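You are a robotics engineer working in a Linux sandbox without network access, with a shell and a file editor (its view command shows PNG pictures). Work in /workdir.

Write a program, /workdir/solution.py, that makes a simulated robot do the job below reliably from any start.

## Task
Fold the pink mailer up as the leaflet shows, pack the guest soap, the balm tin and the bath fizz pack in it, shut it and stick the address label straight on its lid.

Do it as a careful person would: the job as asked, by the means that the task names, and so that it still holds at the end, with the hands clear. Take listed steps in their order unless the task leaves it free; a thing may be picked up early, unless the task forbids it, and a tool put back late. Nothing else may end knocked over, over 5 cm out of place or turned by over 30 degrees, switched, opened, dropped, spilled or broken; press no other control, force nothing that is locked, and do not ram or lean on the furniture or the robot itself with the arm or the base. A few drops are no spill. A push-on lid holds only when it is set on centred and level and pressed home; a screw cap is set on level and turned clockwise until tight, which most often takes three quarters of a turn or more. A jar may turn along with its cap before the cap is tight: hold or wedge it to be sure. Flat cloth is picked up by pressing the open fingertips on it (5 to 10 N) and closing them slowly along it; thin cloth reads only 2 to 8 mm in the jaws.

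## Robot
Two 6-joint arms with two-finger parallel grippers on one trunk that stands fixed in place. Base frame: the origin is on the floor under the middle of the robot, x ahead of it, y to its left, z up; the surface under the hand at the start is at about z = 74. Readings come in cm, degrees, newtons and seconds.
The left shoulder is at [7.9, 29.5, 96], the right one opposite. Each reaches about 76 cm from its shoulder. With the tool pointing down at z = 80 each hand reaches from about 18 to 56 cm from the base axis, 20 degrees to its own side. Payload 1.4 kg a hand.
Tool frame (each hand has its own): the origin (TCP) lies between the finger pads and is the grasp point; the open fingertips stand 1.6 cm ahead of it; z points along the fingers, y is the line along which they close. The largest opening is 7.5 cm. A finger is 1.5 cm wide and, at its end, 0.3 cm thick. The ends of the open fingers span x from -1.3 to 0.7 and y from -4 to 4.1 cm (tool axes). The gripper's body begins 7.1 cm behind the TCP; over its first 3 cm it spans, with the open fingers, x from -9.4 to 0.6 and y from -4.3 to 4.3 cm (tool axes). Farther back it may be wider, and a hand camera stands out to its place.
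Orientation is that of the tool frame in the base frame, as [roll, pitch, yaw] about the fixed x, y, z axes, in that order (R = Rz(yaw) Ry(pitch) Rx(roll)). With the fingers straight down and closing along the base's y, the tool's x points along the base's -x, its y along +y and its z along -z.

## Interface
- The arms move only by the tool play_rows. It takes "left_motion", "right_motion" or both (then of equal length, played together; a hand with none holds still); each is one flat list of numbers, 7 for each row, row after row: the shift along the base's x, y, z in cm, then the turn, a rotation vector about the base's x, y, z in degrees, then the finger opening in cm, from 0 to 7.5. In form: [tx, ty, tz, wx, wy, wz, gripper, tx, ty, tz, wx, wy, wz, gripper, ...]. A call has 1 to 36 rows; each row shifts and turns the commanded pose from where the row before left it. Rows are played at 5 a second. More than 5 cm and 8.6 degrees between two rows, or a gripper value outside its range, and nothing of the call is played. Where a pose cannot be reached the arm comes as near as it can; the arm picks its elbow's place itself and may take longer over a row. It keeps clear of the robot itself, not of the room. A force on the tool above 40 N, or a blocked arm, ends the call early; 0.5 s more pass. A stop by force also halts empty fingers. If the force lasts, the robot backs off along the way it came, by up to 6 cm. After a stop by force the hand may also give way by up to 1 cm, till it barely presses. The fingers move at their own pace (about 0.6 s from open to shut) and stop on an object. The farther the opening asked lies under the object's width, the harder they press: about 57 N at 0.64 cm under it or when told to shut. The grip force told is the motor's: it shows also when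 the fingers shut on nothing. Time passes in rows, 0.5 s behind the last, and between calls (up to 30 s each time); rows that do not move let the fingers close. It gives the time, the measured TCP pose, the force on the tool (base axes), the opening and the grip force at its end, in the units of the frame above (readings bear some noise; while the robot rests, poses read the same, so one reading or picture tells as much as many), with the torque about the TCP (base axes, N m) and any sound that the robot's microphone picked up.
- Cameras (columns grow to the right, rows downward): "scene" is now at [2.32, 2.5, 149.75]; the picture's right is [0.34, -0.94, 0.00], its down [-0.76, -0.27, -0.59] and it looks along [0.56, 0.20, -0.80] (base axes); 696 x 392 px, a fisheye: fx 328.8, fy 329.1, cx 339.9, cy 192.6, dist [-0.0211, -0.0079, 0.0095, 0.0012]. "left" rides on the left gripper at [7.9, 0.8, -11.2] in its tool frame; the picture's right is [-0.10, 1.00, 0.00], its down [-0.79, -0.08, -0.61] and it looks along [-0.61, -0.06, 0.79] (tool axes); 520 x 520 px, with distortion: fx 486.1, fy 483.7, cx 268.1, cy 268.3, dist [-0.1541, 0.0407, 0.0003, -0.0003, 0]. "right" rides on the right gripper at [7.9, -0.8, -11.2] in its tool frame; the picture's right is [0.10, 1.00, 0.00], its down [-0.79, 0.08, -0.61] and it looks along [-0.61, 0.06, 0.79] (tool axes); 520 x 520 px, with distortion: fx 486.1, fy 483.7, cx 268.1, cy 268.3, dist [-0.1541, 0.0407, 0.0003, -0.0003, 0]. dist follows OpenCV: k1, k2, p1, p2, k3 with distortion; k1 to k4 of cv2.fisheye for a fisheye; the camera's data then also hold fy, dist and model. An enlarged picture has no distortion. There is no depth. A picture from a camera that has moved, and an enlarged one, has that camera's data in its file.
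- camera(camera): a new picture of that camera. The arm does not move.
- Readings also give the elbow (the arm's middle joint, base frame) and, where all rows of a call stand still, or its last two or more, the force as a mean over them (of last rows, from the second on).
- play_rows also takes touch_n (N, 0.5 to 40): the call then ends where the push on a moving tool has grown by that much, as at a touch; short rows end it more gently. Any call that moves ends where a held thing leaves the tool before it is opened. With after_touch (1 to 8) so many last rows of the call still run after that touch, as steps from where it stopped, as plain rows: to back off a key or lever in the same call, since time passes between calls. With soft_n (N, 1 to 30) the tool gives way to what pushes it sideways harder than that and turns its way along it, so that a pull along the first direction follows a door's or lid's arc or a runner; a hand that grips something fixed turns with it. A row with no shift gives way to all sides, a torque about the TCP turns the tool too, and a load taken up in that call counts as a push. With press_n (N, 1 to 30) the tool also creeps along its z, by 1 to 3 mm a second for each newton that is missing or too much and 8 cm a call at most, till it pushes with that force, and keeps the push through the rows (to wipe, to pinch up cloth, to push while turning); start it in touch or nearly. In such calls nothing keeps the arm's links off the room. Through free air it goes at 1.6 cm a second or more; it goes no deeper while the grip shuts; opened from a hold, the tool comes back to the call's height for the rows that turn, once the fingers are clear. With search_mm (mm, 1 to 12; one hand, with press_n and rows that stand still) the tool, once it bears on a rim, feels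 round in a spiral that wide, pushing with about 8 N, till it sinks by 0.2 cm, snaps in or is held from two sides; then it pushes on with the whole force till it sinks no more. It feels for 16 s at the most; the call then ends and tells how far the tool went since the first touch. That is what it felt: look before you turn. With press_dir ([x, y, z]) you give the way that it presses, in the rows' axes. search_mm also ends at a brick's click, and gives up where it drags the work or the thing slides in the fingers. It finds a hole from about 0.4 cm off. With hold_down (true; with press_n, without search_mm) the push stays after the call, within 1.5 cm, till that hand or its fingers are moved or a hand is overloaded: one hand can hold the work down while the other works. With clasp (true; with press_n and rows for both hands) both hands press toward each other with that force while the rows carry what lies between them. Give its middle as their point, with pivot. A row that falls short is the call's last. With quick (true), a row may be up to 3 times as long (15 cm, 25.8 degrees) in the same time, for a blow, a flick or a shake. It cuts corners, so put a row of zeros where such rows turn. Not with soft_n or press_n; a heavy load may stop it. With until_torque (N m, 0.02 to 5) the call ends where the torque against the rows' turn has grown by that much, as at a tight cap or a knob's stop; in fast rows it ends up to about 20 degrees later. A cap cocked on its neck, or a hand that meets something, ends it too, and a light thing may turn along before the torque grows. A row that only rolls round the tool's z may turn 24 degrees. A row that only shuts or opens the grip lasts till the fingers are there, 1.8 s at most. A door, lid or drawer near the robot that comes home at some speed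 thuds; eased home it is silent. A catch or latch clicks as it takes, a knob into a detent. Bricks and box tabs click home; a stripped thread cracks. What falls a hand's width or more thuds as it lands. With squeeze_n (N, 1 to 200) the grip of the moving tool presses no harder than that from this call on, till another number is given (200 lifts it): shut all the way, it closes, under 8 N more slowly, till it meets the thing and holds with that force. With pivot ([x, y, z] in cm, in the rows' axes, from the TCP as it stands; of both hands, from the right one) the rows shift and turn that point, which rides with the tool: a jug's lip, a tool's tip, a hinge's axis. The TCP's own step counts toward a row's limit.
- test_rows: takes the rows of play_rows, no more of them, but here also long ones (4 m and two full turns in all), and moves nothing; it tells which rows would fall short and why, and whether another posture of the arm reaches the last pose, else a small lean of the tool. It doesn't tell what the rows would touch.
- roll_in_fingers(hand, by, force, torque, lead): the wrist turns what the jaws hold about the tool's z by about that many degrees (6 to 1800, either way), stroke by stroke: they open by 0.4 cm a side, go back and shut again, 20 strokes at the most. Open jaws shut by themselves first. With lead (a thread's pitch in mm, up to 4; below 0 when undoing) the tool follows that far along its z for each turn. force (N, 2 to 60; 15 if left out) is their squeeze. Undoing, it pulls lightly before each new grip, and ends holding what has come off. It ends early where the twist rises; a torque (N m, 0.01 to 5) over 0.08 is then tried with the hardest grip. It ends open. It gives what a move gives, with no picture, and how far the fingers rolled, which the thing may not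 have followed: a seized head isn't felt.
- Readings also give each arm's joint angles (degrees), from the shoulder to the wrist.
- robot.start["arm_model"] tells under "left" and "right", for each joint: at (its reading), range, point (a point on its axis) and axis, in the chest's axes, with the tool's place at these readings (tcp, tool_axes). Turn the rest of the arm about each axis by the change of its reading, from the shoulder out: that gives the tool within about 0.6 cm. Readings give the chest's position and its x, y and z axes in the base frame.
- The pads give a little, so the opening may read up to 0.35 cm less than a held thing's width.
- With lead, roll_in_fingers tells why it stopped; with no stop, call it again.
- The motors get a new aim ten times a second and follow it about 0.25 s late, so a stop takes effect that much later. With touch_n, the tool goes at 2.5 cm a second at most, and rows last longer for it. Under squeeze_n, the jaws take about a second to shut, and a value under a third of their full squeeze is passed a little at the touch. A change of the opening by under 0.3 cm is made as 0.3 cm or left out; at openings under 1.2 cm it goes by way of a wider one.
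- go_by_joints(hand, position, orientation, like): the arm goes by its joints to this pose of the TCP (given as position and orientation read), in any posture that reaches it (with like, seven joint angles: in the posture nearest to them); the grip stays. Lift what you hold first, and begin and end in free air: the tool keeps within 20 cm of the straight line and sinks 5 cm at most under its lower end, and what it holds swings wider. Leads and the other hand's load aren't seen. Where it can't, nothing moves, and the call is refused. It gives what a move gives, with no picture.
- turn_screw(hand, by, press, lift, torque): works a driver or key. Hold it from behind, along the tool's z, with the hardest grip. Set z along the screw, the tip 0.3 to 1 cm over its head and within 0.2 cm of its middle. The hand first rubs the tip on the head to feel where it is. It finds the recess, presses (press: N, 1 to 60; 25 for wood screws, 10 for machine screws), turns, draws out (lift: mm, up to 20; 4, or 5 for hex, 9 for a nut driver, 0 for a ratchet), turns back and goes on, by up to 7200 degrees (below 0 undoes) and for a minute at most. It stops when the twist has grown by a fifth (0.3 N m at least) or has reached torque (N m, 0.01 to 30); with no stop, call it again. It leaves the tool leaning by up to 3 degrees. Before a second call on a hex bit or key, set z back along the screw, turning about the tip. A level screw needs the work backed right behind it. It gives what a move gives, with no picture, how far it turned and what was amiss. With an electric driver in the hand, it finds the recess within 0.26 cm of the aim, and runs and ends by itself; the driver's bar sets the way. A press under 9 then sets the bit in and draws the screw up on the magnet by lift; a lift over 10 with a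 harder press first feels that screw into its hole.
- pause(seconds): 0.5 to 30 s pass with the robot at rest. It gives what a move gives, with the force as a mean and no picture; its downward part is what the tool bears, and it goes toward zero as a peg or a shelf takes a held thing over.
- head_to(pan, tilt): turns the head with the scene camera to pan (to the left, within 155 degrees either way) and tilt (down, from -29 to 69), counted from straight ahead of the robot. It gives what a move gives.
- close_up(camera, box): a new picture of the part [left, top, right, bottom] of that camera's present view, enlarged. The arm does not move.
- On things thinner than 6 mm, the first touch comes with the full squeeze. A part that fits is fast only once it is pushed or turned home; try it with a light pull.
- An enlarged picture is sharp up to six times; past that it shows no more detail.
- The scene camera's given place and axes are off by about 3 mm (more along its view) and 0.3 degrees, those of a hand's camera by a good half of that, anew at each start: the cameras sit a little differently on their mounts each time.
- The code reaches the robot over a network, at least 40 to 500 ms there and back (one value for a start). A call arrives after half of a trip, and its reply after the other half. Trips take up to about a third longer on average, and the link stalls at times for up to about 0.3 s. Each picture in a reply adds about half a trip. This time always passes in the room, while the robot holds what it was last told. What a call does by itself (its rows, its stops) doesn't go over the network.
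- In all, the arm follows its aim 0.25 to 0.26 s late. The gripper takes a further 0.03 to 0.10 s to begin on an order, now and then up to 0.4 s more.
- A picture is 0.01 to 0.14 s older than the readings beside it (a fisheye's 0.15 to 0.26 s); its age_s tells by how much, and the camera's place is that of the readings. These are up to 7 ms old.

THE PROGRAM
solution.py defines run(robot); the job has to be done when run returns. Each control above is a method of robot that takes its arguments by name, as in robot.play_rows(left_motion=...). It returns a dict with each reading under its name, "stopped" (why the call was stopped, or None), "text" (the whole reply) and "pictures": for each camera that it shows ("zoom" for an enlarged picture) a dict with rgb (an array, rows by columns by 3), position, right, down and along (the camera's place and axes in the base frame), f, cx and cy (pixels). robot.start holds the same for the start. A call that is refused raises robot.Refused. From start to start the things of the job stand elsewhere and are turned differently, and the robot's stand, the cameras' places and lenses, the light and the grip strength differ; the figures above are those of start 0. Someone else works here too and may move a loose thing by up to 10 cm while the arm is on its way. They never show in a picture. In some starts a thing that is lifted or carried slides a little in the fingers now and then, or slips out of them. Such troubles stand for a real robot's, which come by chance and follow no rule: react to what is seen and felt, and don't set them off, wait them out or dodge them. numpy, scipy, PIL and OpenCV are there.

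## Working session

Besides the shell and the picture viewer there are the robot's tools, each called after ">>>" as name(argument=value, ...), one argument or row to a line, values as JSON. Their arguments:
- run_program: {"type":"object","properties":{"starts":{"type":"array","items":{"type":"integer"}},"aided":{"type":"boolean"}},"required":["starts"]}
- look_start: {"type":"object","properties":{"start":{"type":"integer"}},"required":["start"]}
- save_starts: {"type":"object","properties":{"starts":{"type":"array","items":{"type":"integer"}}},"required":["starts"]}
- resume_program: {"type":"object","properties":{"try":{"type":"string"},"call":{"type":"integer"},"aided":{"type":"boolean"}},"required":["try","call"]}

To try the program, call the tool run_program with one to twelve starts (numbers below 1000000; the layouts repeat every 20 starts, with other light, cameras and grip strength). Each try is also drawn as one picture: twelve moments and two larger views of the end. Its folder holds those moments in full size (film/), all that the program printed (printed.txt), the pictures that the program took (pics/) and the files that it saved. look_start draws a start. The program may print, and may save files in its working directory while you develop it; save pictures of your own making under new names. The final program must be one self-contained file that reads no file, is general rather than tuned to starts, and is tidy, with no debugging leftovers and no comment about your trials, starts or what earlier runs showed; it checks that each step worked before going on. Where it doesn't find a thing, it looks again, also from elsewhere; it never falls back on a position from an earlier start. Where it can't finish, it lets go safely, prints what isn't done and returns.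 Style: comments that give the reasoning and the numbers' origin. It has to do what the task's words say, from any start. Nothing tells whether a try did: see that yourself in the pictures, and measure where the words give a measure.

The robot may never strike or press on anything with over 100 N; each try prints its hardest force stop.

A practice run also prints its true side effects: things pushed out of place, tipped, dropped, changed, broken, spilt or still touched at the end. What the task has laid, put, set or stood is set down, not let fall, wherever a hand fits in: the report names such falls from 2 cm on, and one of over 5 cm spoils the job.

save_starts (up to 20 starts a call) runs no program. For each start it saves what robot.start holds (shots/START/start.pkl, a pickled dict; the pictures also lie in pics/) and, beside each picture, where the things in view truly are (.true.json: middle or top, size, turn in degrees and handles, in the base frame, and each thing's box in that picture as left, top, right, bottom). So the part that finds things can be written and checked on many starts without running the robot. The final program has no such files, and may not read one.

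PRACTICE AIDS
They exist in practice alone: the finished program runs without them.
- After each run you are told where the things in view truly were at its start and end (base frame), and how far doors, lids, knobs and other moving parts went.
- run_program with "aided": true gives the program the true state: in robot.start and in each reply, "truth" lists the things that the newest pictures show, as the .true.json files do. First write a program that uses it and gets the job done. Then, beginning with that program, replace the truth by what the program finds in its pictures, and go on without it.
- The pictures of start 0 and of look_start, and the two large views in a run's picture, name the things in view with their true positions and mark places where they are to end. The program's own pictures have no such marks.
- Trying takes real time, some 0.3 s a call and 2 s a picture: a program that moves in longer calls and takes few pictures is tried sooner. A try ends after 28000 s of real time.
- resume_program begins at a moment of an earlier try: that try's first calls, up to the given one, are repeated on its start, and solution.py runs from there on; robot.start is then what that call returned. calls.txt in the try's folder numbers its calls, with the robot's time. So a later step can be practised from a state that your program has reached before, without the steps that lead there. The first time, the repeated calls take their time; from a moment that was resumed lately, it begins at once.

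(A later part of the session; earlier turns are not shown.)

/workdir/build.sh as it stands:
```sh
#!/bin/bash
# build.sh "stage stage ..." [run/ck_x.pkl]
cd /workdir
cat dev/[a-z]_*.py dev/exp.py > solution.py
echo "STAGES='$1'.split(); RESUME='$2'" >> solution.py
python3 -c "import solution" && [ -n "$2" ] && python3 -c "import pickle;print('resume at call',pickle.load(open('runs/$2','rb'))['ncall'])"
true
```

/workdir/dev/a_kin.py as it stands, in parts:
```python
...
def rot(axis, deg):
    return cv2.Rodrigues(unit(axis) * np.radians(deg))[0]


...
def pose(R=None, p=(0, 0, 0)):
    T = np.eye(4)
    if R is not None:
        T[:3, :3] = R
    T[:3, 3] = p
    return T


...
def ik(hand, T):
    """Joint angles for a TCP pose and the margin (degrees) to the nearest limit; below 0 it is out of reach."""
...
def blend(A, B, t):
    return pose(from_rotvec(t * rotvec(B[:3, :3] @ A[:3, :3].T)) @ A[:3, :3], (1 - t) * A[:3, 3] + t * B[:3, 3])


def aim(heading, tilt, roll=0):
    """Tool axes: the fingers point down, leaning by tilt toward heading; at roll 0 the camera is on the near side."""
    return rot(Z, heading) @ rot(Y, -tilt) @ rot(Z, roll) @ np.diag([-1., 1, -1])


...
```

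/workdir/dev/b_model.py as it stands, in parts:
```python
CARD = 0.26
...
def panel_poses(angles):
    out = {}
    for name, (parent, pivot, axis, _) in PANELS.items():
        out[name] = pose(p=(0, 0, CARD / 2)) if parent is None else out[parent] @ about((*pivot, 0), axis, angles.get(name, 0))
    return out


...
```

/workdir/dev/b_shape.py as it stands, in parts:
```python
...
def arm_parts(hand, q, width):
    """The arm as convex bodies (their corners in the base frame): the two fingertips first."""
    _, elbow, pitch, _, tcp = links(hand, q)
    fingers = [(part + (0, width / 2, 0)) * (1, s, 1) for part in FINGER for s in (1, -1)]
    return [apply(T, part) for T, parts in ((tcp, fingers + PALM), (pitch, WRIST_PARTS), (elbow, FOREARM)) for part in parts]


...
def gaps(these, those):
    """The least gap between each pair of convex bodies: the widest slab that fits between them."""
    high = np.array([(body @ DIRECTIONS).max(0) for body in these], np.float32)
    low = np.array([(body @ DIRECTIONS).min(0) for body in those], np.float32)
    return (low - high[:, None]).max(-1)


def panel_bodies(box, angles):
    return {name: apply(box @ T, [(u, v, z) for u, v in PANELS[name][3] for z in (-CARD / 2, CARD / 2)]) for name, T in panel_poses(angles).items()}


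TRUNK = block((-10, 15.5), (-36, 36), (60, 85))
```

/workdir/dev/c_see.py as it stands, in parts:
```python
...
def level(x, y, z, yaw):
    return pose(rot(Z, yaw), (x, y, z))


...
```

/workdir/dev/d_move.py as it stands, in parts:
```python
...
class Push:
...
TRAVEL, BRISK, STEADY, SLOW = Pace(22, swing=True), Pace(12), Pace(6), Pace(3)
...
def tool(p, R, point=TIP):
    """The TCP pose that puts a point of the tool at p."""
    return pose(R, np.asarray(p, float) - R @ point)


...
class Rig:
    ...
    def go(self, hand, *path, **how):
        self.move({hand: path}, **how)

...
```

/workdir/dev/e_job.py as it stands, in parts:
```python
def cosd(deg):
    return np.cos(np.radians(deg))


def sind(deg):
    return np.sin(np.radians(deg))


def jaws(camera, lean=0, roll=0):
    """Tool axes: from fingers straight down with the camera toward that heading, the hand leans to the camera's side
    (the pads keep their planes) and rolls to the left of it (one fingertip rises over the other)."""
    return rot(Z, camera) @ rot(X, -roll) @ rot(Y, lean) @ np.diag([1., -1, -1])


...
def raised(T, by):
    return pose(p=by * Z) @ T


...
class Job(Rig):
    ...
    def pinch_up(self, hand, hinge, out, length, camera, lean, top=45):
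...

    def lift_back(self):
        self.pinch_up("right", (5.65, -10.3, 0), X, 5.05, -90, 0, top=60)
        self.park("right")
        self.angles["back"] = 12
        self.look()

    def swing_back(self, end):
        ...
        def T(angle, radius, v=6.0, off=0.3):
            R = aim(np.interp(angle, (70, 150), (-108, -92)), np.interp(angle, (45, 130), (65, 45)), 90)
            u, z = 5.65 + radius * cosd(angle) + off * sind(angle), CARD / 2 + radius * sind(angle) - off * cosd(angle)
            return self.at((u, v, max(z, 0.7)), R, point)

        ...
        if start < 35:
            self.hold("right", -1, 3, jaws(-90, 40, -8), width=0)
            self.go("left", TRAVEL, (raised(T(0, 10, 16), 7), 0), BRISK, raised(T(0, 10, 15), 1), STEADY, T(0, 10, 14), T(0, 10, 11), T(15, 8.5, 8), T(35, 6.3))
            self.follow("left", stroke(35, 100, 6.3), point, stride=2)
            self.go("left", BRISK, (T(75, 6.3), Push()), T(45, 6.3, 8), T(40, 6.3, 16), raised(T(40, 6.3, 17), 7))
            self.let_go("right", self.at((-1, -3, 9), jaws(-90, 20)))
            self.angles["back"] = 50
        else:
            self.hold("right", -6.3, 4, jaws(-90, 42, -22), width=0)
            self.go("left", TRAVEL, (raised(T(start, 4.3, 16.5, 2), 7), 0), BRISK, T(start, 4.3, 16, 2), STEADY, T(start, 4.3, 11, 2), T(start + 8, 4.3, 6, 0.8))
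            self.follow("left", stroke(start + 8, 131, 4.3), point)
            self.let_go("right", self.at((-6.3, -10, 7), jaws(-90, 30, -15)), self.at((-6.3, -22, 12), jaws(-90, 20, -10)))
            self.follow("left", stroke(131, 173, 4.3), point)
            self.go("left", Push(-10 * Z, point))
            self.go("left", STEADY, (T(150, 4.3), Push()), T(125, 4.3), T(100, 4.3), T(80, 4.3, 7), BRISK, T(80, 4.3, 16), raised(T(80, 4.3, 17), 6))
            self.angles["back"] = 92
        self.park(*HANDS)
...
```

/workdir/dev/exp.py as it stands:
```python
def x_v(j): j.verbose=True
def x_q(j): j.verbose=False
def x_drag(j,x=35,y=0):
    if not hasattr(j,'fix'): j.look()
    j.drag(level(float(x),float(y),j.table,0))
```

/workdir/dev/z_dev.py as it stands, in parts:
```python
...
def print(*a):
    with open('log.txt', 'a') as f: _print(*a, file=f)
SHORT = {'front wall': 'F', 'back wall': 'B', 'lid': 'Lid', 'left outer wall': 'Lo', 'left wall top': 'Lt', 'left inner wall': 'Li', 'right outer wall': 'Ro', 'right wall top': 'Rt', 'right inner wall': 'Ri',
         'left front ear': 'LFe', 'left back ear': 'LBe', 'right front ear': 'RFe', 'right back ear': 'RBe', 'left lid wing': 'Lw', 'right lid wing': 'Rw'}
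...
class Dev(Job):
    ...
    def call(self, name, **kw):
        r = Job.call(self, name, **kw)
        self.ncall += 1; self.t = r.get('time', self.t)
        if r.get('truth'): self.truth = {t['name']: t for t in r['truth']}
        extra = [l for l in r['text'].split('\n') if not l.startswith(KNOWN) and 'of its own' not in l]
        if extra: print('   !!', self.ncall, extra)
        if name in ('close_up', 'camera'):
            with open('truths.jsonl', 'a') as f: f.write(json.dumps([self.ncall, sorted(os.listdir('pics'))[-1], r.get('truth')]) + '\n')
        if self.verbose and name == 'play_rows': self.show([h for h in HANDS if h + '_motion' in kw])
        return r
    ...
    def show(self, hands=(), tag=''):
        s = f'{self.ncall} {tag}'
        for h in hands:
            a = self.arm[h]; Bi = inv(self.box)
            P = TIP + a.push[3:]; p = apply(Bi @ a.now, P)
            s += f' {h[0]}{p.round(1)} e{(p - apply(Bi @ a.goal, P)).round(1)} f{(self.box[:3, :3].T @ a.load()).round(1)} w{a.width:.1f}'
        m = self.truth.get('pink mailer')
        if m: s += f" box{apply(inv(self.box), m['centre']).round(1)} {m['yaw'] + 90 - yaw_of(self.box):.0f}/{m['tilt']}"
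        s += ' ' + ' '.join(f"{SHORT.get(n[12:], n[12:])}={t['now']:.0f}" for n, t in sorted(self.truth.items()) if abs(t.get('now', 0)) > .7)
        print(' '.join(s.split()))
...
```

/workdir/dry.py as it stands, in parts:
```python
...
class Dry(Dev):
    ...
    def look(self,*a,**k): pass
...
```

```bash
cd /workdir && cat dev/c_see.py; cat dev/lib.py; ls runs; ls pics | head -80; cat shots/0/*scene*.true.json 2>/dev/null | head -c 100; ls shots/0 shots/0/pics
```

```text
def pinkness(rgb):
    return (rgb[..., 0] + rgb[..., 2] - 2 * rgb[..., 1]) / (rgb.sum(-1) + 30)


def flat_mask(scale, size, turn=0.0):
    """The flat blank seen from above: rows run along x, columns along y, the base's middle in the centre."""
    mask = np.zeros((size, size), np.uint8)
    for panel in PANELS.values():
        pts = np.array(panel[3]) @ rot(Z, turn)[:2, :2].T
        cv2.fillPoly(mask, [np.round(16 * (pts[:, ::-1] * scale + size // 2)).astype(np.int32)], 1, shift=4)
    return mask


def flat_outline():
    scale, size = 40, 2400
    mask = flat_mask(scale, size)
    c = max(cv2.findContours(mask, cv2.RETR_EXTERNAL, cv2.CHAIN_APPROX_NONE)[0], key=len)[:, 0, ::-1].astype(float)
    t = np.roll(c, -5, 0) - np.roll(c, 5, 0)
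    n = (np.c_[t[:, 1], -t[:, 0]] / (np.linalg.norm(t, axis=1)[:, None] + 1e-9))[::12]
    c = c[::12]
    free = mask[tuple((c + 0.6 * scale * n).astype(int).T)] == 0
    return np.c_[(c[free] - size // 2) / scale, np.full(free.sum(), CARD)], np.c_[n[free], np.zeros(free.sum())]


OUTLINE, OUTWARD = flat_outline()


def nudge(x):
    return pose(from_rotvec(x[3:6]), x[:3])


def level(x, y, z, yaw):
    return pose(rot(Z, yaw), (x, y, z))


def yaw_of(T):
    return np.degrees(np.arctan2(T[1, 0], T[0, 0]))


def search_blank(view, table):
    scale, size = 2, 121
    x, y = np.meshgrid(np.arange(-20, 100, 1 / scale), np.arange(-70, 70, 1 / scale), indexing="ij")
    rgb = cv2.GaussianBlur(view.sample(view.project(np.stack([x, y, np.full_like(x, table)], -1))), (0, 0), 0.8)
    p = pinkness(rgb)
    lit = rgb.mean(-1) > 90
    wood = np.percentile(p[lit & (x > 20) & (x < 65) & (abs(y) < 45)], 35)
    seen = ((p > wood + 0.05) & lit).astype(np.float32) - ((p < wood + 0.03) & lit)
    best = (-1,)
    for yaw in range(-180, 180, 3):
        mask = flat_mask(scale, size, yaw)
        template = 1.5 * mask.astype(np.float32) - 0.5 * cv2.dilate(mask, np.ones((9, 9))).astype(np.float32)
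        _, score, _, (col, row) = cv2.minMaxLoc(cv2.matchTemplate(seen, template, cv2.TM_CCORR))
        at = row + size // 2, col + size // 2
        best = max(best, (score / abs(template).sum(), x[at], y[at], table, yaw))
    return level(*best[1:]) if best[0] > 0.35 else None


class Sighting:
    """The flat blank's outline matched in one picture; blank is its pose in the camera's frame."""

    def __init__(self, view, blank, reaches):
        self.view, self.blank = view, blank
        rgb = view.rgb
        pink = cv2.GaussianBlur(rgb[..., 0] + rgb[..., 2] - 2 * rgb[..., 1], (0, 0), 1.2)
        box = np.ones((9, 9))
        dark = (rgb.mean(-1) < 0.5 * np.percentile(rgb.mean(-1), 80)).astype(np.uint8)
        hidden = cv2.dilate(cv2.morphologyEx(dark, cv2.MORPH_OPEN, box), box).astype(np.float32)
        x = np.zeros(6)
        for reach in reaches:
            p, along, out = (view.pixels(apply(self.blank, OUTLINE + 0.05 * d)) for d in (0, np.cross(Z, OUTWARD), OUTWARD))
            n = (along - p)[:, ::-1] * (-1, 1)
            n *= (np.sign(((out - p) * n).sum(1)) / (np.linalg.norm(n, axis=1) + 1e-9))[:, None]
            steps = np.linspace(-reach, reach, max(41, 2 * reach + 1))
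            line = p[:, None] + steps[:, None] * n[:, None]
            if reach > 5:
                edge = -np.gradient(view.sample(line, pink), steps, axis=1)
            else:
                slope = np.gradient(view.sample(line), steps, axis=1)
                edge = np.linalg.norm(slope, axis=-1) * (slope[..., 2] < 0)
            clear = view.inside(line, 4) & (view.sample(line, hidden) < 0.1)
            edge *= clear
            k = edge.argmax(1)
            visible = clear[:, len(steps) // 2]
            ok = (edge.max(1) > 3) & view.inside(p) & (k > 0) & (k < len(steps) - 1)
            self.points, self.normals, self.found = OUTLINE[ok], n[ok], line[ok, k[ok]]
            fit = least_squares(lambda x: np.r_[self.misfit(blank @ nudge(x)), x / (2, 2, 2, 4, 4, 4)], x, loss="cauchy", f_scale=reach / 6)
            x, self.blank = fit.x, blank @ nudge(fit.x)
        hits = (abs(self.misfit(self.blank)) < 1.5).sum()
        self.good = hits > 70 and hits > 0.7 * visible.sum()
        self.information = fit.jac.T @ fit.jac

    def misfit(self, blank):
        return ((self.view.pixels(apply(blank, self.points)) - self.found) * self.normals).sum(1)
import glob
exec(''.join(open(f).read() for f in sorted(glob.glob('/workdir/dev/[a-y]_*.py'))))
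import pickle,sys,json,time
from PIL import Image
np.set_printoptions(precision=2,suppress=True,linewidth=200)
def load_view(f):
    J=json.load(open(f[:-4]+'.json')); J['rgb']=np.array(Image.open(f).convert('RGB')); return View(J)
def grid(ims,cols,out='/workdir/pics/m.png'):
    ims=[np.clip(i,0,255).astype('u1') for i in ims]
    while len(ims)%cols: ims.append(0*ims[0])
    Image.fromarray(np.vstack([np.hstack(ims[i:i+cols]) for i in range(0,len(ims),cols)])).save(out)
002_start2
003_start2
004_start2
005_start17
006_start17
007_start17
008_start17
009_start5
010_start5
011_start5
012_start5
013_start5
014_start5
015_start5
016_start5
017_start5
018_start5
019_start5
020_start5
021_start5
022_start5
023_start5
024_start0
024_start11
024_start17
024_start25
025_start5
026_start5
027_start0
028_start0
029_start25
030_start25
031_start25
032_start25
033_start25
m.png
m2.png
ortho.png
starts0.png
starts12.png
starts18.png
starts6.png
shots/0:
pics
start.pkl

shots/0/pics:
000_left.json
000_left.png
000_left.true.json
000_right.json
000_right.png
000_right.true.json
000_scene.json
000_scene.png
000_scene.true.json
```

View /workdir/start0/pics/000_scene.png

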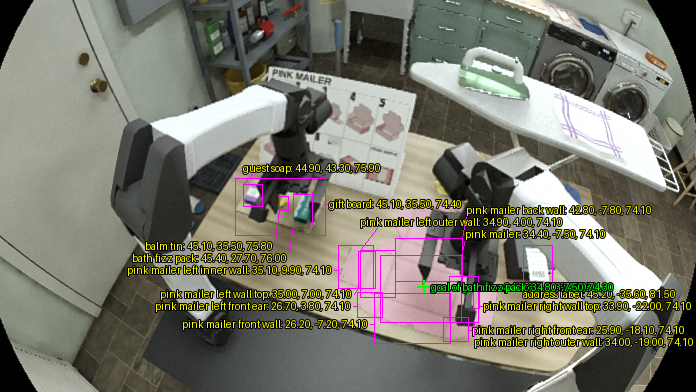

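```bash
cd /workdir && cat > dev/t9.py <<'EOF'
exec(open('/workdir/dev/lib.py').read())
point=np.array([0.6,0,1.6])
def ev(hand,x0,y0,p,R,angles,width=0,point=point):
    box=level(x0,y0,74,0); T=box@tool(p,R,point); q,m=ik(hand,T)
    P=arm_parts(hand,q,width); B=panel_bodies(box,angles); g=gaps(P[2:],list(B.values()))
    k=np.unravel_index(g.argmin(),g.shape)
    return m,g.min(),list(B)[k[1]],k[0]+2,min(p[:,2].min() for p in P[4:])-74,gaps(P,[TRUNK]).min()
def P(angle,radius,v,off=.3): return (5.65+radius*cosd(angle)+off*sind(angle),v,max(.7,CARD/2+radius*sind(angle)-off*cosd(angle)))
for x0 in (31,):
  for (a,r,v,B) in [(0,10,16,14),(0,10,11,14),(15,8.5,8,17),(35,6.3,6,35),(60,6.3,6,60),(80,6.3,6,80),(100,6.3,6,100)]:
    print('--',a,r,v)
    for tilt in (55,65):
      s=''
      for h in (-70,-80,-90,-100,-110):
        o=[ev('left',x0,y0,P(a,r,v),aim(h,tilt,90),{'back':B}) for y0 in (-5,4)]
        s+=f' | {h} m{min(o[0][0],o[1][0]):4.0f} g{o[0][1]:4.1f} {o[0][2][-4:]}{o[0][3]} t{o[0][4]:.1f}'
      print(tilt,s)
EOF
python3 dev/t9.py
```

```text
-- 0 10 16
55  | -70 m  35 g 5.4 wing3 t2.1 | -80 m  33 g 5.4 wing3 t2.1 | -90 m  30 g 5.4 wing3 t2.1 | -100 m  11 g 4.8 wing3 t2.1 | -110 m -12 g 4.2 wing3 t2.1
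65  | -70 m  25 g 5.4 nner9 t0.4 | -80 m  23 g 5.7 wing3 t0.4 | -90 m  22 g 5.8 wing3 t0.4 | -100 m  -3 g 5.2 wing3 t0.4 | -110 m -21 g 4.6 wing3 t0.6
-- 0 10 11
55  | -70 m  37 g 0.5 wing3 t2.1 | -80 m  34 g 0.5 wing3 t2.1 | -90 m  33 g 0.4 wing3 t2.1 | -100 m  16 g 0.1 wing3 t2.1 | -110 m  -3 g-0.5 wing3 t2.1
65  | -70 m  28 g 0.8 wing3 t0.4 | -80 m  24 g 0.8 wing3 t0.4 | -90 m  23 g 0.8 wing3 t0.4 | -100 m   8 g 0.7 wing3 t0.4 | -110 m -15 g 0.0 wing3 t0.5
-- 15 8.5 8
55  | -70 m  39 g-0.8 wing2 t3.4 | -80 m  35 g-0.9 wing2 t3.4 | -90 m  33 g-1.1 wing2 t3.4 | -100 m  28 g-1.4 wing2 t3.4 | -110 m   8 g-1.6 wing2 t3.4
65  | -70 m  30 g-1.0 wing2 t1.7 | -80 m  25 g-1.0 wing2 t1.7 | -90 m  23 g-1.1 wing2 t1.7 | -100 m  21 g-1.1 wing2 t1.7 | -110 m  -6 g-1.1 wing3 t1.7
-- 35 6.3 6
55  | -70 m  41 g-1.4 wing2 t4.9 | -80 m  36 g-2.0 wing2 t4.9 | -90 m  34 g-2.1 wing2 t4.9 | -100 m  33 g-2.1 wing2 t4.9 | -110 m  22 g-2.2 wing5 t4.9
65  | -70 m  32 g-1.3 wing2 t3.2 | -80 m  27 g-1.7 wing3 t3.2 | -90 m  23 g-2.4 wing3 t3.2 | -100 m  23 g-2.9 wing3 t3.2 | -110 m  14 g-3.1 wing5 t3.2
-- 60 6.3 6
55  | -70 m  41 g-2.6 wing3 t6.8 | -80 m  36 g-3.0 wing3 t6.8 | -90 m  34 g-2.8 wing3 t6.8 | -100 m  33 g-2.5 wing5 t6.8 | -110 m  28 g-1.8 wing5 t6.8
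65  | -70 m  33 g-2.1 wing3 t5.1 | -80 m  27 g-2.2 wing3 t5.1 | -90 m  23 g-2.4 wing3 t5.1 | -100 m  23 g-1.8 wing5 t5.1 | -110 m  18 g-1.1 wing3 t5.1
-- 80 6.3 6
55  | -70 m  41 g-2.3 wing3 t7.7 | -80 m  37 g-2.2 wing5 t7.7 | -90 m  34 g-1.1 wing5 t7.7 | -100 m  33 g-0.5 wing6 t7.7 | -110 m  32 g 0.0 wing3 t7.7
65  | -70 m  33 g-2.2 wing3 t6.0 | -80 m  27 g-1.6 wing3 t6.0 | -90 m  24 g-0.8 wing3 t6.0 | -100 m  23 g-0.2 wing6 t6.0 | -110 m  23 g 0.3 wing3 t6.0
-- 100 6.3 6
55  | -70 m  36 g-1.4 wing2 t7.8 | -80 m  37 g-0.5 wing2 t7.8 | -90 m  34 g 0.2 wing2 t7.8 | -100 m  33 g 0.7 wing2 t7.8 | -110 m  33 g 1.0 wing3 t7.8
65  | -70 m  32 g-1.4 wing5 t6.1 | -80 m  27 g-0.5 wing2 t6.1 | -90 m  24 g 0.2 wing2 t6.1 | -100 m  23 g 0.6 wing2 t6.1 | -110 m  23 g 1.0 wing3 t6.1
```

```bash
cd /workdir && cat > dev/t10.py <<'EOF'
exec(open('/workdir/dev/t9.py').read().split('for x0 in')[0])
import itertools
for x0,a,r,v,B in [(31,0,10,16,14),(31,0,10,11,14),(31,15,8.5,8,17),(31,35,6.8,6.5,35),(31,60,6.8,6.5,60),(31,80,6.8,6.5,80),(31,100,6.8,6.5,100),(31,125,6,6.5,125),(34,150,5.5,6.5,150),(34,170,5.5,6.5,170)]:
    out=[]
    for tilt,h,roll in itertools.product((45,55,65,75,85),(-70,-80,-90,-100,-110),(0,30,45,60,75,90,105,120)):
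        o=[ev('left',x0,y0,P(a,r,v),aim(h,tilt,roll),{'back':B}) for y0 in (-5,4)]
        m=min(o[0][0],o[1][0])
        if m>10 and o[0][4]>1.2 and o[0][5]>3: out.append((round(float(o[0][1]),1),h,tilt,roll,round(m),round(o[0][4],1)))
    print(a,r,v,sorted(out)[::-1][:4])
EOF
python3 dev/t10.py
```

```text
0 10 16 [(5.4, -70, 55, 90, 35, np.float64(2.1)), (5.4, -80, 55, 90, 33, np.float64(2.1)), (5.4, -80, 55, 75, 33, np.float64(2.2)), (5.4, -90, 55, 90, 30, np.float64(2.1))]
0 10 11 [(0.5, -70, 55, 90, 37, np.float64(2.1)), (0.5, -80, 55, 90, 34, np.float64(2.1)), (0.4, -70, 55, 75, 38, np.float64(2.2)), (0.4, -80, 55, 75, 34, np.float64(2.2))]
15 8.5 8 [(0.7, -70, 45, 0, 52, np.float64(3.9)), (0.6, -80, 45, 0, 47, np.float64(3.9)), (0.5, -70, 45, 60, 50, np.float64(4.9)), (0.5, -70, 45, 45, 50, np.float64(4.9))]
35 6.8 6.5 [(0.8, -70, 45, 0, 51, np.float64(5.6)), (0.7, -70, 45, 30, 53, np.float64(5.8)), (0.6, -80, 45, 0, 49, np.float64(5.6)), (0.5, -70, 55, 0, 44, np.float64(2.9))]
60 6.8 6.5 [(0.2, -70, 55, 0, 39, np.float64(5.0)), (0.2, -70, 45, 0, 46, np.float64(7.7)), (0.0, -70, 65, 0, 33, np.float64(2.3)), (-0.1, -80, 45, 0, 49, np.float64(7.7))]
80 6.8 6.5 [(0.5, -110, 65, 105, 21, np.float64(4.1)), (0.4, -110, 65, 120, 21, np.float64(2.1)), (0.3, -110, 55, 120, 30, np.float64(4.2)), (0.3, -110, 55, 105, 30, np.float64(6.0))]
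100 6.8 6.5 [(1.0, -110, 65, 90, 23, np.float64(6.6)), (0.9, -110, 65, 105, 23, np.float64(4.2)), (0.9, -110, 55, 105, 33, np.float64(6.1)), (0.9, -110, 55, 90, 33, np.float64(8.3))]
125 6 6.5 [(1.5, -110, 55, 75, 33, np.float64(6.7)), (1.5, -110, 45, 90, 43, np.float64(7.9)), (1.5, -110, 45, 75, 43, np.float64(8.0)), (1.4, -110, 55, 60, 33, np.float64(6.9))]
150 5.5 6.5 [(2.0, -110, 45, 45, 43, np.float64(6.0)), (1.9, -110, 45, 60, 43, np.float64(6.0)), (1.8, -100, 45, 45, 43, np.float64(6.0)), (1.8, -110, 45, 30, 43, np.float64(5.2))]
170 5.5 6.5 [(1.9, -110, 45, 30, 43, np.float64(3.4)), (1.8, -90, 45, 30, 46, np.float64(3.4)), (1.8, -100, 45, 30, 43, np.float64(3.4)), (1.8, -100, 45, 0, 41, np.float64(3.2))]
```

```bash
cd /workdir && python3 - <<'EOF'
s=open('dev/e_job.py').read()
s=s.replace("np.interp(angle, (70, 150), (-108, -92))","np.interp(angle, (0, 50, 80, 150), (-82, -92, -106, -94))")
open('dev/e_job.py','w').write(s)
EOF
python3 dry.py "x_drag:31:0 lift_back swing_back:100 x_drag:37:0 swing_back:173" 33.3 1.5 -5; python3 dry.py "x_drag:31:-5 lift_back swing_back:100 x_drag:37:-5 swing_back:173" 33.3 1.5 -5;python3 dry.py "x_drag:31:4 lift_back swing_back:100 x_drag:37:4 swing_back:173" 33.3 1.5 -5
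```

```text
(33.3, 1.5, -5.0) x_drag:31:0 t=23 
   lift_back t=45 cmd trunk=2.5[8]@10
   swing_back:100 t=77 cmd trunk=3.6[6]@13 table=0.4[6]@15
   x_drag:37:0 t=98 
   swing_back:173 t=134 cmd trunk=1.0[6]@29 table=1.6[9]@29 joint=4.8[3]@40
(33.3, 1.5, -5.0) x_drag:31:-5 t=24 
   lift_back t=45 cmd trunk=2.2[8]@10
   swing_back:100 t=76 cmd trunk=3.5[6]@13 table=0.4[6]@14
   x_drag:37:-5 t=95 
   swing_back:173 t=133 cmd trunk=0.8[6]@27 table=1.6[9]@27
(33.3, 1.5, -5.0) x_drag:31:4 t=23 
   lift_back t=45 cmd trunk=2.6[8]@10
   swing_back:100 t=77 cmd trunk=3.8[6]@13 table=0.4[6]@15
   x_drag:37:4 t=96 
   swing_back:173 FAILED the left hand cannot reach [44.6 22.1 85.2] [  5.  65.  52.  91. -51.  35.]
```

```bash
cd /workdir && python3 - <<'EOF'
s=open('dev/e_job.py').read()
s=s.replace("np.interp(angle, (45, 130), (65, 45))","np.interp(angle, (45, 130), (60 if start < 35 else 54, 45))")
s=s.replace('jaws(-90, 42, -22)','jaws(-90, 42, -19)').replace("top=60","top=58")
open('dev/e_job.py','w').write(s)
EOF
for y in 0 -5 4; do python3 dry.py "x_drag:31.5:$y lift_back swing_back:100 x_drag:38:$y swing_back:173" 33.3 1.5 -5; done
```

```text
(33.3, 1.5, -5.0) x_drag:31.5:0 t=23 
   lift_back t=44 cmd trunk=3.4[8]@10
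   swing_back:100 t=75 cmd trunk=4.1[6]@13 table=1.2[6]@15
   x_drag:38:0 t=95 
   swing_back:173 t=132 cmd trunk=2.5[6]@28 table=1.7[9]@28 joint=8.0[3]@39
(33.3, 1.5, -5.0) x_drag:31.5:-5 t=24 
   lift_back t=44 cmd trunk=3.1[8]@10
   swing_back:100 t=75 cmd trunk=4.0[6]@13 table=1.2[6]@14
   x_drag:38:-5 t=95 
   swing_back:173 t=132 cmd trunk=2.3[6]@27 table=1.7[9]@27
(33.3, 1.5, -5.0) x_drag:31.5:4 t=23 
   lift_back t=45 cmd trunk=3.5[8]@10
   swing_back:100 t=76 cmd trunk=4.2[6]@13 table=1.2[6]@15
   x_drag:38:4 t=96 
   swing_back:173 t=132 cmd trunk=2.6[6]@28 table=1.7[9]@28 joint=1.3[3]@39
```

```bash
cd /workdir && ./build.sh "x_drag:31.5:0 lift_back x_v swing_back:100 x_q x_drag:38.5:0 x_v swing_back:173" 024_start11/ck_calibrate.pkl
```

```text
resume at call 31
```

>>> resume_program(
  try="024_start11",
  call=31,
  aided=true,
)

```text
start 11: the program ran to its end; ended at 202 s after 46 calls; force stops 0; side effects: gift box front is still touched; picture: runs/034_start11/film.png
truly, at the start (base frame, cm): pink mailer middle [33.3, 1.5, 74.1], turned -95.0 degrees; guest soap middle [45.3, 34.4, 75.9], turned -127.0 degrees; pink mailer inside top [33.7, 1.5, 74.3], turned -95.0 degrees; balm tin middle [51.6, 29.7, 75.8], turned -127.0 degrees; bath fizz pack middle [57.8, 25.0, 76.0], turned -127.0 degrees; address label middle [50.7, -42.9, 81.5], turned -78.0 degrees; pink mailer right outer wall middle [32.3, -9.9, 74.1], turned to -0.0 degrees (shut 90.0, open 0.0); pink mailer right wall top middle [32.1, -12.9, 74.1], turned to 0.0 degrees (shut 90.0, open 0.0); pink mailer right inner wall middle [31.8, -15.8, 74.1], turned to 0.0 degrees (shut 90.0, open 0.0); pink mailer right front ear middle [24.2, -8.7, 74.1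], turned to -0.0 degrees (shut 90.0, open 0.0); pink mailer right back ear middle [40.5, -10.1, 74.1], turned to 0.0 degrees (shut 90.0, open 0.0); pink mailer front wall middle [25.1, 2.3, 74.1], turned to -0.0 degrees (shut 90.0, open 0.0); pink mailer back wall middle [41.6, 0.8, 74.1], turned to -0.0 degrees (shut 90.0, open 0.0); pink mailer right lid wing middle [49.0, -9.5, 74.1], turned to 0.0 degrees (shut 90.0, open 0.0); pink mailer lid middle [49.7, 0.1, 74.1], turned to -0.0 degrees (shut 90.0, open 0.0); pink mailer left outer wall middle [34.3, 13.0, 74.1], turned to -0.0 degrees (shut 90.0, open 0.0)
truly, at the end (base frame, cm): pink mailer middle [37.5, 0.5, 74.2], turned -101.0 degrees; guest soap middle [45.3, 34.4, 75.9], turned -127.0 degrees; pink mailer inside top [37.9, 0.5, 74.3], turned -101.0 degrees; balm tin middle [51.6, 29.7, 75.8], turned -127.0 degrees; bath fizz pack middle [58.4, 20.3, 76.0], turned -126.0 degrees; address label middle [50.7, -42.9, 81.5], turned -78.0 degrees; pink mailer front wall middle [29.4, 2.1, 74.1], turned to 0.0 degrees (shut 90.0, open 0.0); pink mailer left front ear middle [31.6, 12.9, 74.2], turned to 0.0 degrees (shut 90.0, open 0.0); pink mailer left outer wall middle [39.7, 11.8, 74.2], turned to 0.0 degrees (shut 90.0, open 0.0); pink mailer left wall top middle [40.3, 14.8, 74.2], turned to 0.0 degrees (shut 90.0, open 0.0); pink mailer back wall middle [45.5, -1.0, 75.1], turned to 19.9 degrees (shut 90.0, open 0.0); pink mailer right outer wall middle [35.3, -10.7, 74.2], turned to 0.0 degrees (shut 90.0, open 0.0); pink mailer left inner wall middle [40.8, 17.6, 74.2], turned to 0.0 degrees (shut 90.0, open 0.0); pink mailer left back ear middle [47.5, 9.8, 75.0], turned to 0.8 degrees (shut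 90.0, open 0.0); pink mailer right back ear middle [43.3, -11.7, 75.1], turned to 3.2 degrees (shut 90.0, open 0.0); pink mailer right inner wall middle [34.2, -16.6, 74.2], turned to -0.0 degrees (shut 90.0, open 0.0)
truly, parts that move: pink mailer right outer wall turns from 90 (shut) to 0 (open) degrees: -0 at the start, -0 to -0 on the way, 0 at the end; pink mailer right wall top turns from 90 (shut) to 0 (open) degrees: 0 at the start, 0 to 0.3 on the way, 0.3 at the end; pink mailer right inner wall turns from 90 (shut) to 0 (open) degrees: 0 at the start, 0 to 0 on the way, -0 at the end; pink mailer right front ear turns from 90 (shut) to 0 (open) degrees: -0 at the start, -0 to 1.3 on the way, 1.1 at the end; pink mailer right back ear turns from 90 (shut) to 0 (open) degrees: 0 at the start, 0 to 14 on the way, 3.2 at the end; pink mailer front wall turns from 90 (shut) to 0 (open) degrees: -0 at the start, -0 to -0 on the way, 0 at the end; pink mailer back wall turns from 90 (shut) to 0 (open) degrees: -0 at the start, -0 to 53 on the way, 19.9 at the end; pink mailer right lid wing turns from 90 (shut) to 0 (open) degrees: 0 at the start, -1 to 0 on the way, -1 at the end
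```

```bash
cd /workdir && ./L 6 3 440
```

```text
runs/034_start11
32 snap look 044 box[ 0.5 -0.3 0.1] -0/0
39 snap look 054 box[1. 0.4 0.2] -4/0
== x_drag_31.5_0 done: call 39 t 96.4
44 snap look 061 box[ 0.6 -0.3 0.2] 0/0 B=3 Lid=-1 RBe=1
49 snap look 067 box[ 0.3 -0.2 0.2] 0/0 B=7 Lid=-1 RBe=3
55 snap look 075 box[ 0.4 -0.2 0.2] 1/0 RFe=1
== lift_back done: call 55 t 139.0
== x_v done: call 55 t 139.0
56 r[ -2.7 -11.1 10.7] e[ -1.7 -14.1 10.4] f[ 34.9 64.1 -150.4] w1.7 box[ 0.5 -0.3 0.2] 0/0 B=16 RBe=3 RFe=1 Rw=-1
57 r[-1.5 2.9 0. ] e[-0.5 -0.1 -0.2] f[ 0.3 -0.4 -19.5] w0.0 box[0.8 0.4 0.1] -1/0 B=16 RBe=3 RFe=1
58 l[11.9 7.5 2.3] e[ 0.4 1.5 -1.2] f[-0.4 -5.7 -0.7] w0.0 box[ 0.2 -0.4 0.1] -6/0 B=30 Lw=8
59 l[9.9 7.4 3.6] e[ 0.5 1.4 -1.6] f[-2.3 -4.6 0.4] w0.0 box[ 0.2 -0.6 0.1] -8/0 B=43 LBe=4 Lw=2
60 l[9.3 7.6 4.3] e[ 0.5 1.6 -1.3] f[-3.6 -5.7 0.3] w0.0 box[ 0.2 -0.6 0.1] -8/0 B=45 LBe=1 Lw=9
61 l[8.3 7.8 4.9] e[ 0.3 1.8 -1.1] f[-4.6 -6.3 0.5] w0.0 box[ 0.2 -0.6 0.1] -8/0 B=53 LBe=1 Lw=13 Lid=1
62 l[4.1 6.6 5.9] e[-2.2 0.6 -0.5] f[-0.9 -2. 1.2] w0.0 box[ 0.2 -0.6 0.1] -9/0 B=34 LBe=1 Lw=61 Lid=3
63 l[2.7 6.2 6.3] e[-2.4 0.2 -0.1] f[ 0.8 -1. -0.8] w0.0 box[ 0.2 -0.6 0.1] -9/0 B=20 LBe=1 Lw=27 RFe=1
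64 l[11.6 17. 11.1] e[ 0.3 -0. 0.1] f[ 0.3 0. -0.3] w0.0 box[ 0.2 -0.6 0.1] -9/0 B=20 LBe=1 Lw=27 RFe=1
65 r[-1. -3. 8.9] e[ 0. -0. -0.1] f[-0.2 -0.2 0.6] w0.0 box[ 0.1 -0.7 0.1] -8/0 B=20 LBe=1 Lw=27 RBe=3 RFe=1
66 l[-9.3 44.5 22.6] e[-0.1 -0.1 0.1] f[ 0.1 0.1 -1. ] w0.0 r[ -4.5 -47.5 22.3] e[-0.1 -0.2 -0.1] f[0.4 0.5 0.1] w0.0 box[ 0.1 -0.7 0.1] -8/0 RBe=3
67 snap look 091 box[ 0.1 -0.7 0.1] -8/0 RBe=3
== swing_back_100 done: call 67 t 171.8
== x_q done: call 67 t 171.8
74 snap look 100 box[-1.4 0. 0.2] -10/0 RFe=1
== x_drag_38.5_0 done: call 74 t 192.3
== x_v done: call 74 t 192.3
75 r[-6.2 -9.7 10.4] e[ 0.1 -13.7 10.2] f[ 18.8 40.2 -62.2] w0.0 box[ 0.5 -0.3 0.2] 0/0 B=20 RBe=3 RFe=1 Rw=-1
76 r[-6.9 3.5 0.1] e[-0.6 -0.5 -0.2] f[ 1.9 2.5 -23.6] w0.0 box[0.8 0.3 0.2] -1/0 B=20 LBe=1 RFe=1
^^^^^^^^^^^^^^^^^^^^^^^^
  File "solution.py", line 442, in sampled
    raise Failed(f"the {hand} hand cannot reach {goal[:3, 3].round(1)} {end.round()}")
<run_path>.Failed: the left hand cannot reach [50.2 16.  84.1] [ -2.  77.  28.  88. -52.  16.]

77 snap fail 103 box[0.8 0.3 0.2] -1/0 B=20 LBe=1 RFe=1
```

```bash
cd /workdir
python3 - <<'EOF'
s=open('dev/e_job.py').read()
i=s.index('    def lift_back')
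s=s[:i]+'''    def lift_ear(self):
        self.pinch_up("left", (8.0, 8.48, 0), Y, 5.32, 180, 25, top=55)
        self.look()

    def on_ear(self, wall, ear, lean, depth=1.9):
        """The left hand's pose, in the mailer's frame, when it holds the left back ear by its faces."""
        panel = panel_poses({"back": wall, "left back ear": ear})["left back ear"]
        return panel @ tool((7.8, 13.8 - depth, 0), rot(X, -90) @ jaws(180, lean - wall))

    def take_ear(self):
        T = self.box @ self.on_ear(0, 44, 0, 1.7)
        out = pose(p=self.box[:3, 1] * 2.5) @ T
        self.go("left", BRISK, (raised(out, 5), 4.6), STEADY, out, SLOW, T)
        self.go("left", T, 0)
        self.go("left", STEADY, *(self.box @ self.on_ear(0, ear, 0, 1.5) for ear in (60, 75, 90)))
        self.go("left", 0.9, SLOW, self.box @ self.on_ear(0, 90, 0), 0)
        self.look()

    def raise_back(self, x=39):
        start, goal = self.box, level(float(x), self.box[1, 3], self.table, 0)
        self.go("left", STEADY, *((blend(start, goal, (wall / 47) ** 2) @ self.on_ear(wall, 90, wall), Push(-2 * Z)) for wall in (10, 20, 30, 40, 47)))
        self.box = goal
        self.look()
        self.go("left", 0, squeeze_n=10)
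        for wall in (60, 75, 92):
            self.go("left", SLOW, (goal @ self.on_ear(wall, 90, 47), Push(-5 * Z)))
        self.go("left", 0, squeeze_n=200)
        self.go("left", Push(-20 * Z))
        self.look()
'''
open('dev/e_job.py','w').write(s)
s=open('dev/z_dev.py').read()
s=s.replace("self.truth = {t['name']: t for t in r['truth']}","self.truth = self.truth | {t['name']: t | {'at': self.ncall} for t in r['truth']}")
s=s.replace("""f"{SHORT.get(n[12:], n[12:])}={t['now']:.0f}" for""","""f"{SHORT.get(n[12:], n[12:])}{'=' if t.get('at') == self.ncall else '~'}{t['now']:.0f}" for""").replace("abs(t.get('now', 0)) > .7","abs(t.get('now', 0)) > 2.5")
open('dev/z_dev.py','w').write(s)
EOF
for y in 0 -5 4; do python3 dry.py "x_drag:31:$y lift_ear take_ear raise_back" 33.3 1.5 -5; done;  python3 dry.py "x_drag:25:0 lift_ear take_ear raise_back" 33.3 1.5 -5
```

```text
(33.3, 1.5, -5.0) x_drag:31:0 t=23 
   lift_ear t=36 cmd trunk=3.5[9]@10
   take_ear t=46 
   raise_back t=56 cmd trunk=0.2[9]@22
(33.3, 1.5, -5.0) x_drag:31:-5 t=24 
   lift_ear t=37 cmd trunk=3.7[9]@10
   take_ear t=47 
   raise_back t=58 cmd trunk=0.7[9]@22
(33.3, 1.5, -5.0) x_drag:31:4 t=23 
   lift_ear t=35 cmd trunk=3.4[9]@10
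   take_ear t=45 
   raise_back t=56 cmd trunk=-0.3[9]@22
(33.3, 1.5, -5.0) x_drag:25:0 t=22 cmd trunk=2.0[5]@3 trunk=2.8[5]@3
   lift_ear t=35 cmd trunk=-2.0[9]@10 trunk=2.3[9]@11
   take_ear t=45 
   raise_back t=56 cmd trunk=0.2[9]@22 trunk=4.1[9]@16
```

```bash
cd /workdir && sed -i 's/Push(-20 \* Z))/Push(-15 * Z))/; s/def raise_back(self, x=39)/def raise_back(self, x=41)/' dev/e_job.py && python3 dry.py "x_drag:31.5:0 lift_ear take_ear raise_back" 33.3 1.5 -5; ./build.sh "x_v lift_ear take_ear raise_back" 034_start11/ck_x_drag_31.5_0.pkl
```

```text
(33.3, 1.5, -5.0) x_drag:31.5:0 t=23 
   lift_ear t=35 cmd trunk=4.0[9]@10
   take_ear t=45 
   raise_back t=56 cmd trunk=3.6[9]@22
resume at call 39
```

>>> resume_program(
  try="034_start11",
  call=39,
  aided=true,
)

```text
start 11: the program ran to its end; ended at 129 s after 19 calls; force stops 0; side effects: gift box left back ear is still touched; picture: runs/035_start11/film.png
truly, at the start (base frame, cm): pink mailer middle [33.3, 1.5, 74.1], turned -95.0 degrees; guest soap middle [45.3, 34.4, 75.9], turned -127.0 degrees; pink mailer inside top [33.7, 1.5, 74.3], turned -95.0 degrees; balm tin middle [51.6, 29.7, 75.8], turned -127.0 degrees; bath fizz pack middle [57.8, 25.0, 76.0], turned -127.0 degrees; address label middle [50.7, -42.9, 81.5], turned -78.0 degrees; pink mailer right outer wall middle [32.3, -9.9, 74.1], turned to -0.0 degrees (shut 90.0, open 0.0); pink mailer right wall top middle [32.1, -12.9, 74.1], turned to 0.0 degrees (shut 90.0, open 0.0); pink mailer right inner wall middle [31.8, -15.8, 74.1], turned to 0.0 degrees (shut 90.0, open 0.0); pink mailer right front ear middle [24.2, -8.7, 74.1], turned to -0.0 degrees (shut 90.0, open 0.0); pink mailer right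 back ear middle [40.5, -10.1, 74.1], turned to 0.0 degrees (shut 90.0, open 0.0); pink mailer front wall middle [25.1, 2.3, 74.1], turned to -0.0 degrees (shut 90.0, open 0.0); pink mailer back wall middle [41.6, 0.8, 74.1], turned to -0.0 degrees (shut 90.0, open 0.0); pink mailer right lid wing middle [49.0, -9.5, 74.1], turned to 0.0 degrees (shut 90.0, open 0.0); pink mailer lid middle [49.7, 0.1, 74.1], turned to -0.0 degrees (shut 90.0, open 0.0); pink mailer left outer wall middle [34.3, 13.0, 74.1], turned to -0.0 degrees (shut 90.0, open 0.0)
truly, at the end (base frame, cm): pink mailer middle [39.7, -4.3, 74.2], turned -88.0 degrees; guest soap middle [45.3, 34.4, 75.9], turned -127.0 degrees; pink mailer inside top [40.1, -4.2, 74.3], turned -88.0 degrees; balm tin middle [51.6, 29.7, 75.8], turned -127.0 degrees; bath fizz pack middle [57.8, 25.0, 76.0], turned -127.0 degrees; address label middle [50.7, -42.9, 81.5], turned -78.0 degrees; pink mailer left outer wall middle [39.3, 7.2, 74.2], turned to 0.0 degrees (shut 90.0, open 0.0); pink mailer left wall top middle [39.2, 10.2, 74.2], turned to 0.2 degrees (shut 90.0, open 0.0); pink mailer back wall middle [48.0, -4.0, 74.4], turned to 4.7 degrees (shut 90.0, open 0.0); pink mailer left lid wing middle [55.9, 5.9, 75.0], turned to 0.2 degrees (shut 90.0, open 0.0); pink mailer left inner wall middle [39.1, 13.1, 74.2], turned to 0.2 degrees (shut 90.0, open 0.0); pink mailer lid middle [56.1, -3.7, 75.0], turned to -0.1 degrees (shut 90.0, open 0.0); pink mailer left front ear middle [31.2, 6.4, 74.2], turned to 0.0 degrees (shut 90.0, open 0.0); pink mailer front wall middle [31.4, -4.5, 74.2], turned to 0.0 degrees (shut 90.0, open 0.0); pink mailer tuck flap middle [63.8, -3.5, 75.6], turned to -0.0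 degrees (shut 90.0, open 0.0); pink mailer right back ear middle [48.2, -15.0, 74.4], turned to 0.5 degrees (shut 90.0, open 0.0)
truly, parts that move: pink mailer right outer wall turns from 90 (shut) to 0 (open) degrees: -0 at the start, -0 to -0 on the way, 0 at the end; pink mailer right wall top turns from 90 (shut) to 0 (open) degrees: 0 at the start, 0 to 0 on the way, -0 at the end; pink mailer right inner wall turns from 90 (shut) to 0 (open) degrees: 0 at the start, 0 to 0 on the way, -0 at the end; pink mailer right front ear turns from 90 (shut) to 0 (open) degrees: -0 at the start, -0 to -0 on the way, 0 at the end; pink mailer right back ear turns from 90 (shut) to 0 (open) degrees: 0 at the start, 0 to 0.5 on the way, 0.5 at the end; pink mailer front wall turns from 90 (shut) to 0 (open) degrees: -0 at the start, -0 to -0 on the way, 0 at the end; pink mailer back wall turns from 90 (shut) to 0 (open) degrees: -0 at the start, -0.1 to 13.8 on the way, 4.7 at the end; pink mailer right lid wing turns from 90 (shut) to 0 (open) degrees: 0 at the start, 0 to 0 on the way, 0 at the end
```

```bash
cd /workdir && ./L 4 2 600
```

```text
runs/035_start11
== x_v done: call 39 t 96.4
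40 l[7.6 9. 0. ] e[-0.4 0. -0.2] f[ 0.8 -0.1 -12. ] w7.4 box[ 0.5 -0.3 0.2] 0/0
41 l[7.5 9.1 0. ] e[-0.5 0.2 -0.1] f[ 0.9 -0.5 -12.5] w6.5 box[ 0.5 -0.2 0.2] 0/0
42 l[ 7.5 7.9 -0.2] e[-0.5 0.7 -0.5] f[ 0.2 -1.8 -19.6] w4.8 box[ 0.5 -0.3 0.2] 0/0 LBe=48
43 l[ 8.7 10.4 8.3] e[0.1 0.2 0. ] f[ 0.1 -0.5 -0.5] w7.5 box[ 0.4 -0.4 0.2] 0/0 LBe=20
44 snap look 063 box[ 0.4 -0.4 0.2] 0/0 LBe=20
== lift_ear done: call 44 t 108.6
45 l[ 7.7 11. 2.7] e[-0.1 -0. 0.1] f[ 0.2 -0.1 -0.4] w4.6 box[ 0.5 -0.5 0.2] 0/0 LBe=21
46 l[ 7.8 10.8 3. ] e[-0. -0.2 0.3] f[-0.2 0.3 -1. ] w0.2 box[ 0.7 -1.4 0.2] 0/0 LBe=42
47 l[7.9 7.9 4.5] e[ 0.1 -0.6 0.6] f[ 0. 0.8 -1.8] w0.2 box[ 0.8 -1.3 0.1] 0/0 LBe=88
48 l[8.1 8.3 4.3] e[ 0.3 -0.2 0.8] f[ 0.1 -0.1 -3. ] w0.3 box[ 0.9 -3.3 0.2] 0/0 LBe=58
49 snap look 069 box[ 0.9 -3.3 0.2] 0/0 LBe=58
== take_ear done: call 49 t 118.8
50 l[13.2 8.4 5.5] e[ 0.4 -1. 1.5] f[ 3.2 -0. -5. ] w0.2 box[ 7.5 -1.1 0.1] 2/0 B=14 LBe=88
51 snap look 072 box[-1.4 -1.7 0.1] -2/0 B=14 LBe=88
52 l[7.1 9.1 5.4] e[ 0.9 -0.9 1.4] f[ 1.6 0. -6.1] w0.2 box[ 0.5 -0.3 0.1] 0/0 B=6 LBe=86
53 l[6.7 9.3 5.2] e[ 1.5 -0.7 1.5] f[-1.9 0.3 -5.8] w0.2 box[ 0.5 -0.4 0.2] 2/0 B=5 LBe=84
54 l[6.6 9.3 5.2] e[ 2.2 -0.7 2.1] f[-3.9 0.2 -5. ] w0.2 box[ 0.6 -0.5 0.1] 3/0 B=5 LBe=83
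55 l[6.4 9.1 5.1] e[ 2.7 -0.8 3. ] f[-2.4 -0.7 -7.7] w0.2 box[ 0.6 -0.5 0.2] 3/0 B=5 LBe=84
56 l[6.4 9. 5.2] e[ 2.7 -0.9 3. ] f[-2.1 -0.6 -8.3] w0.2 box[ 0.6 -0.6 0.2] 4/0 B=5 LBe=85
57 l[6. 9. 4.7] e[ 2.4 -0.9 2.5] f[ -0.4 -1.2 -18. ] w0.2 box[ 0.6 -0.6 0.2] 4/0 B=5 LBe=85
58 snap look 080 box[ 0.6 -0.6 0.2] 4/0 B=5 LBe=85
== raise_back done: call 58 t 128.9
```

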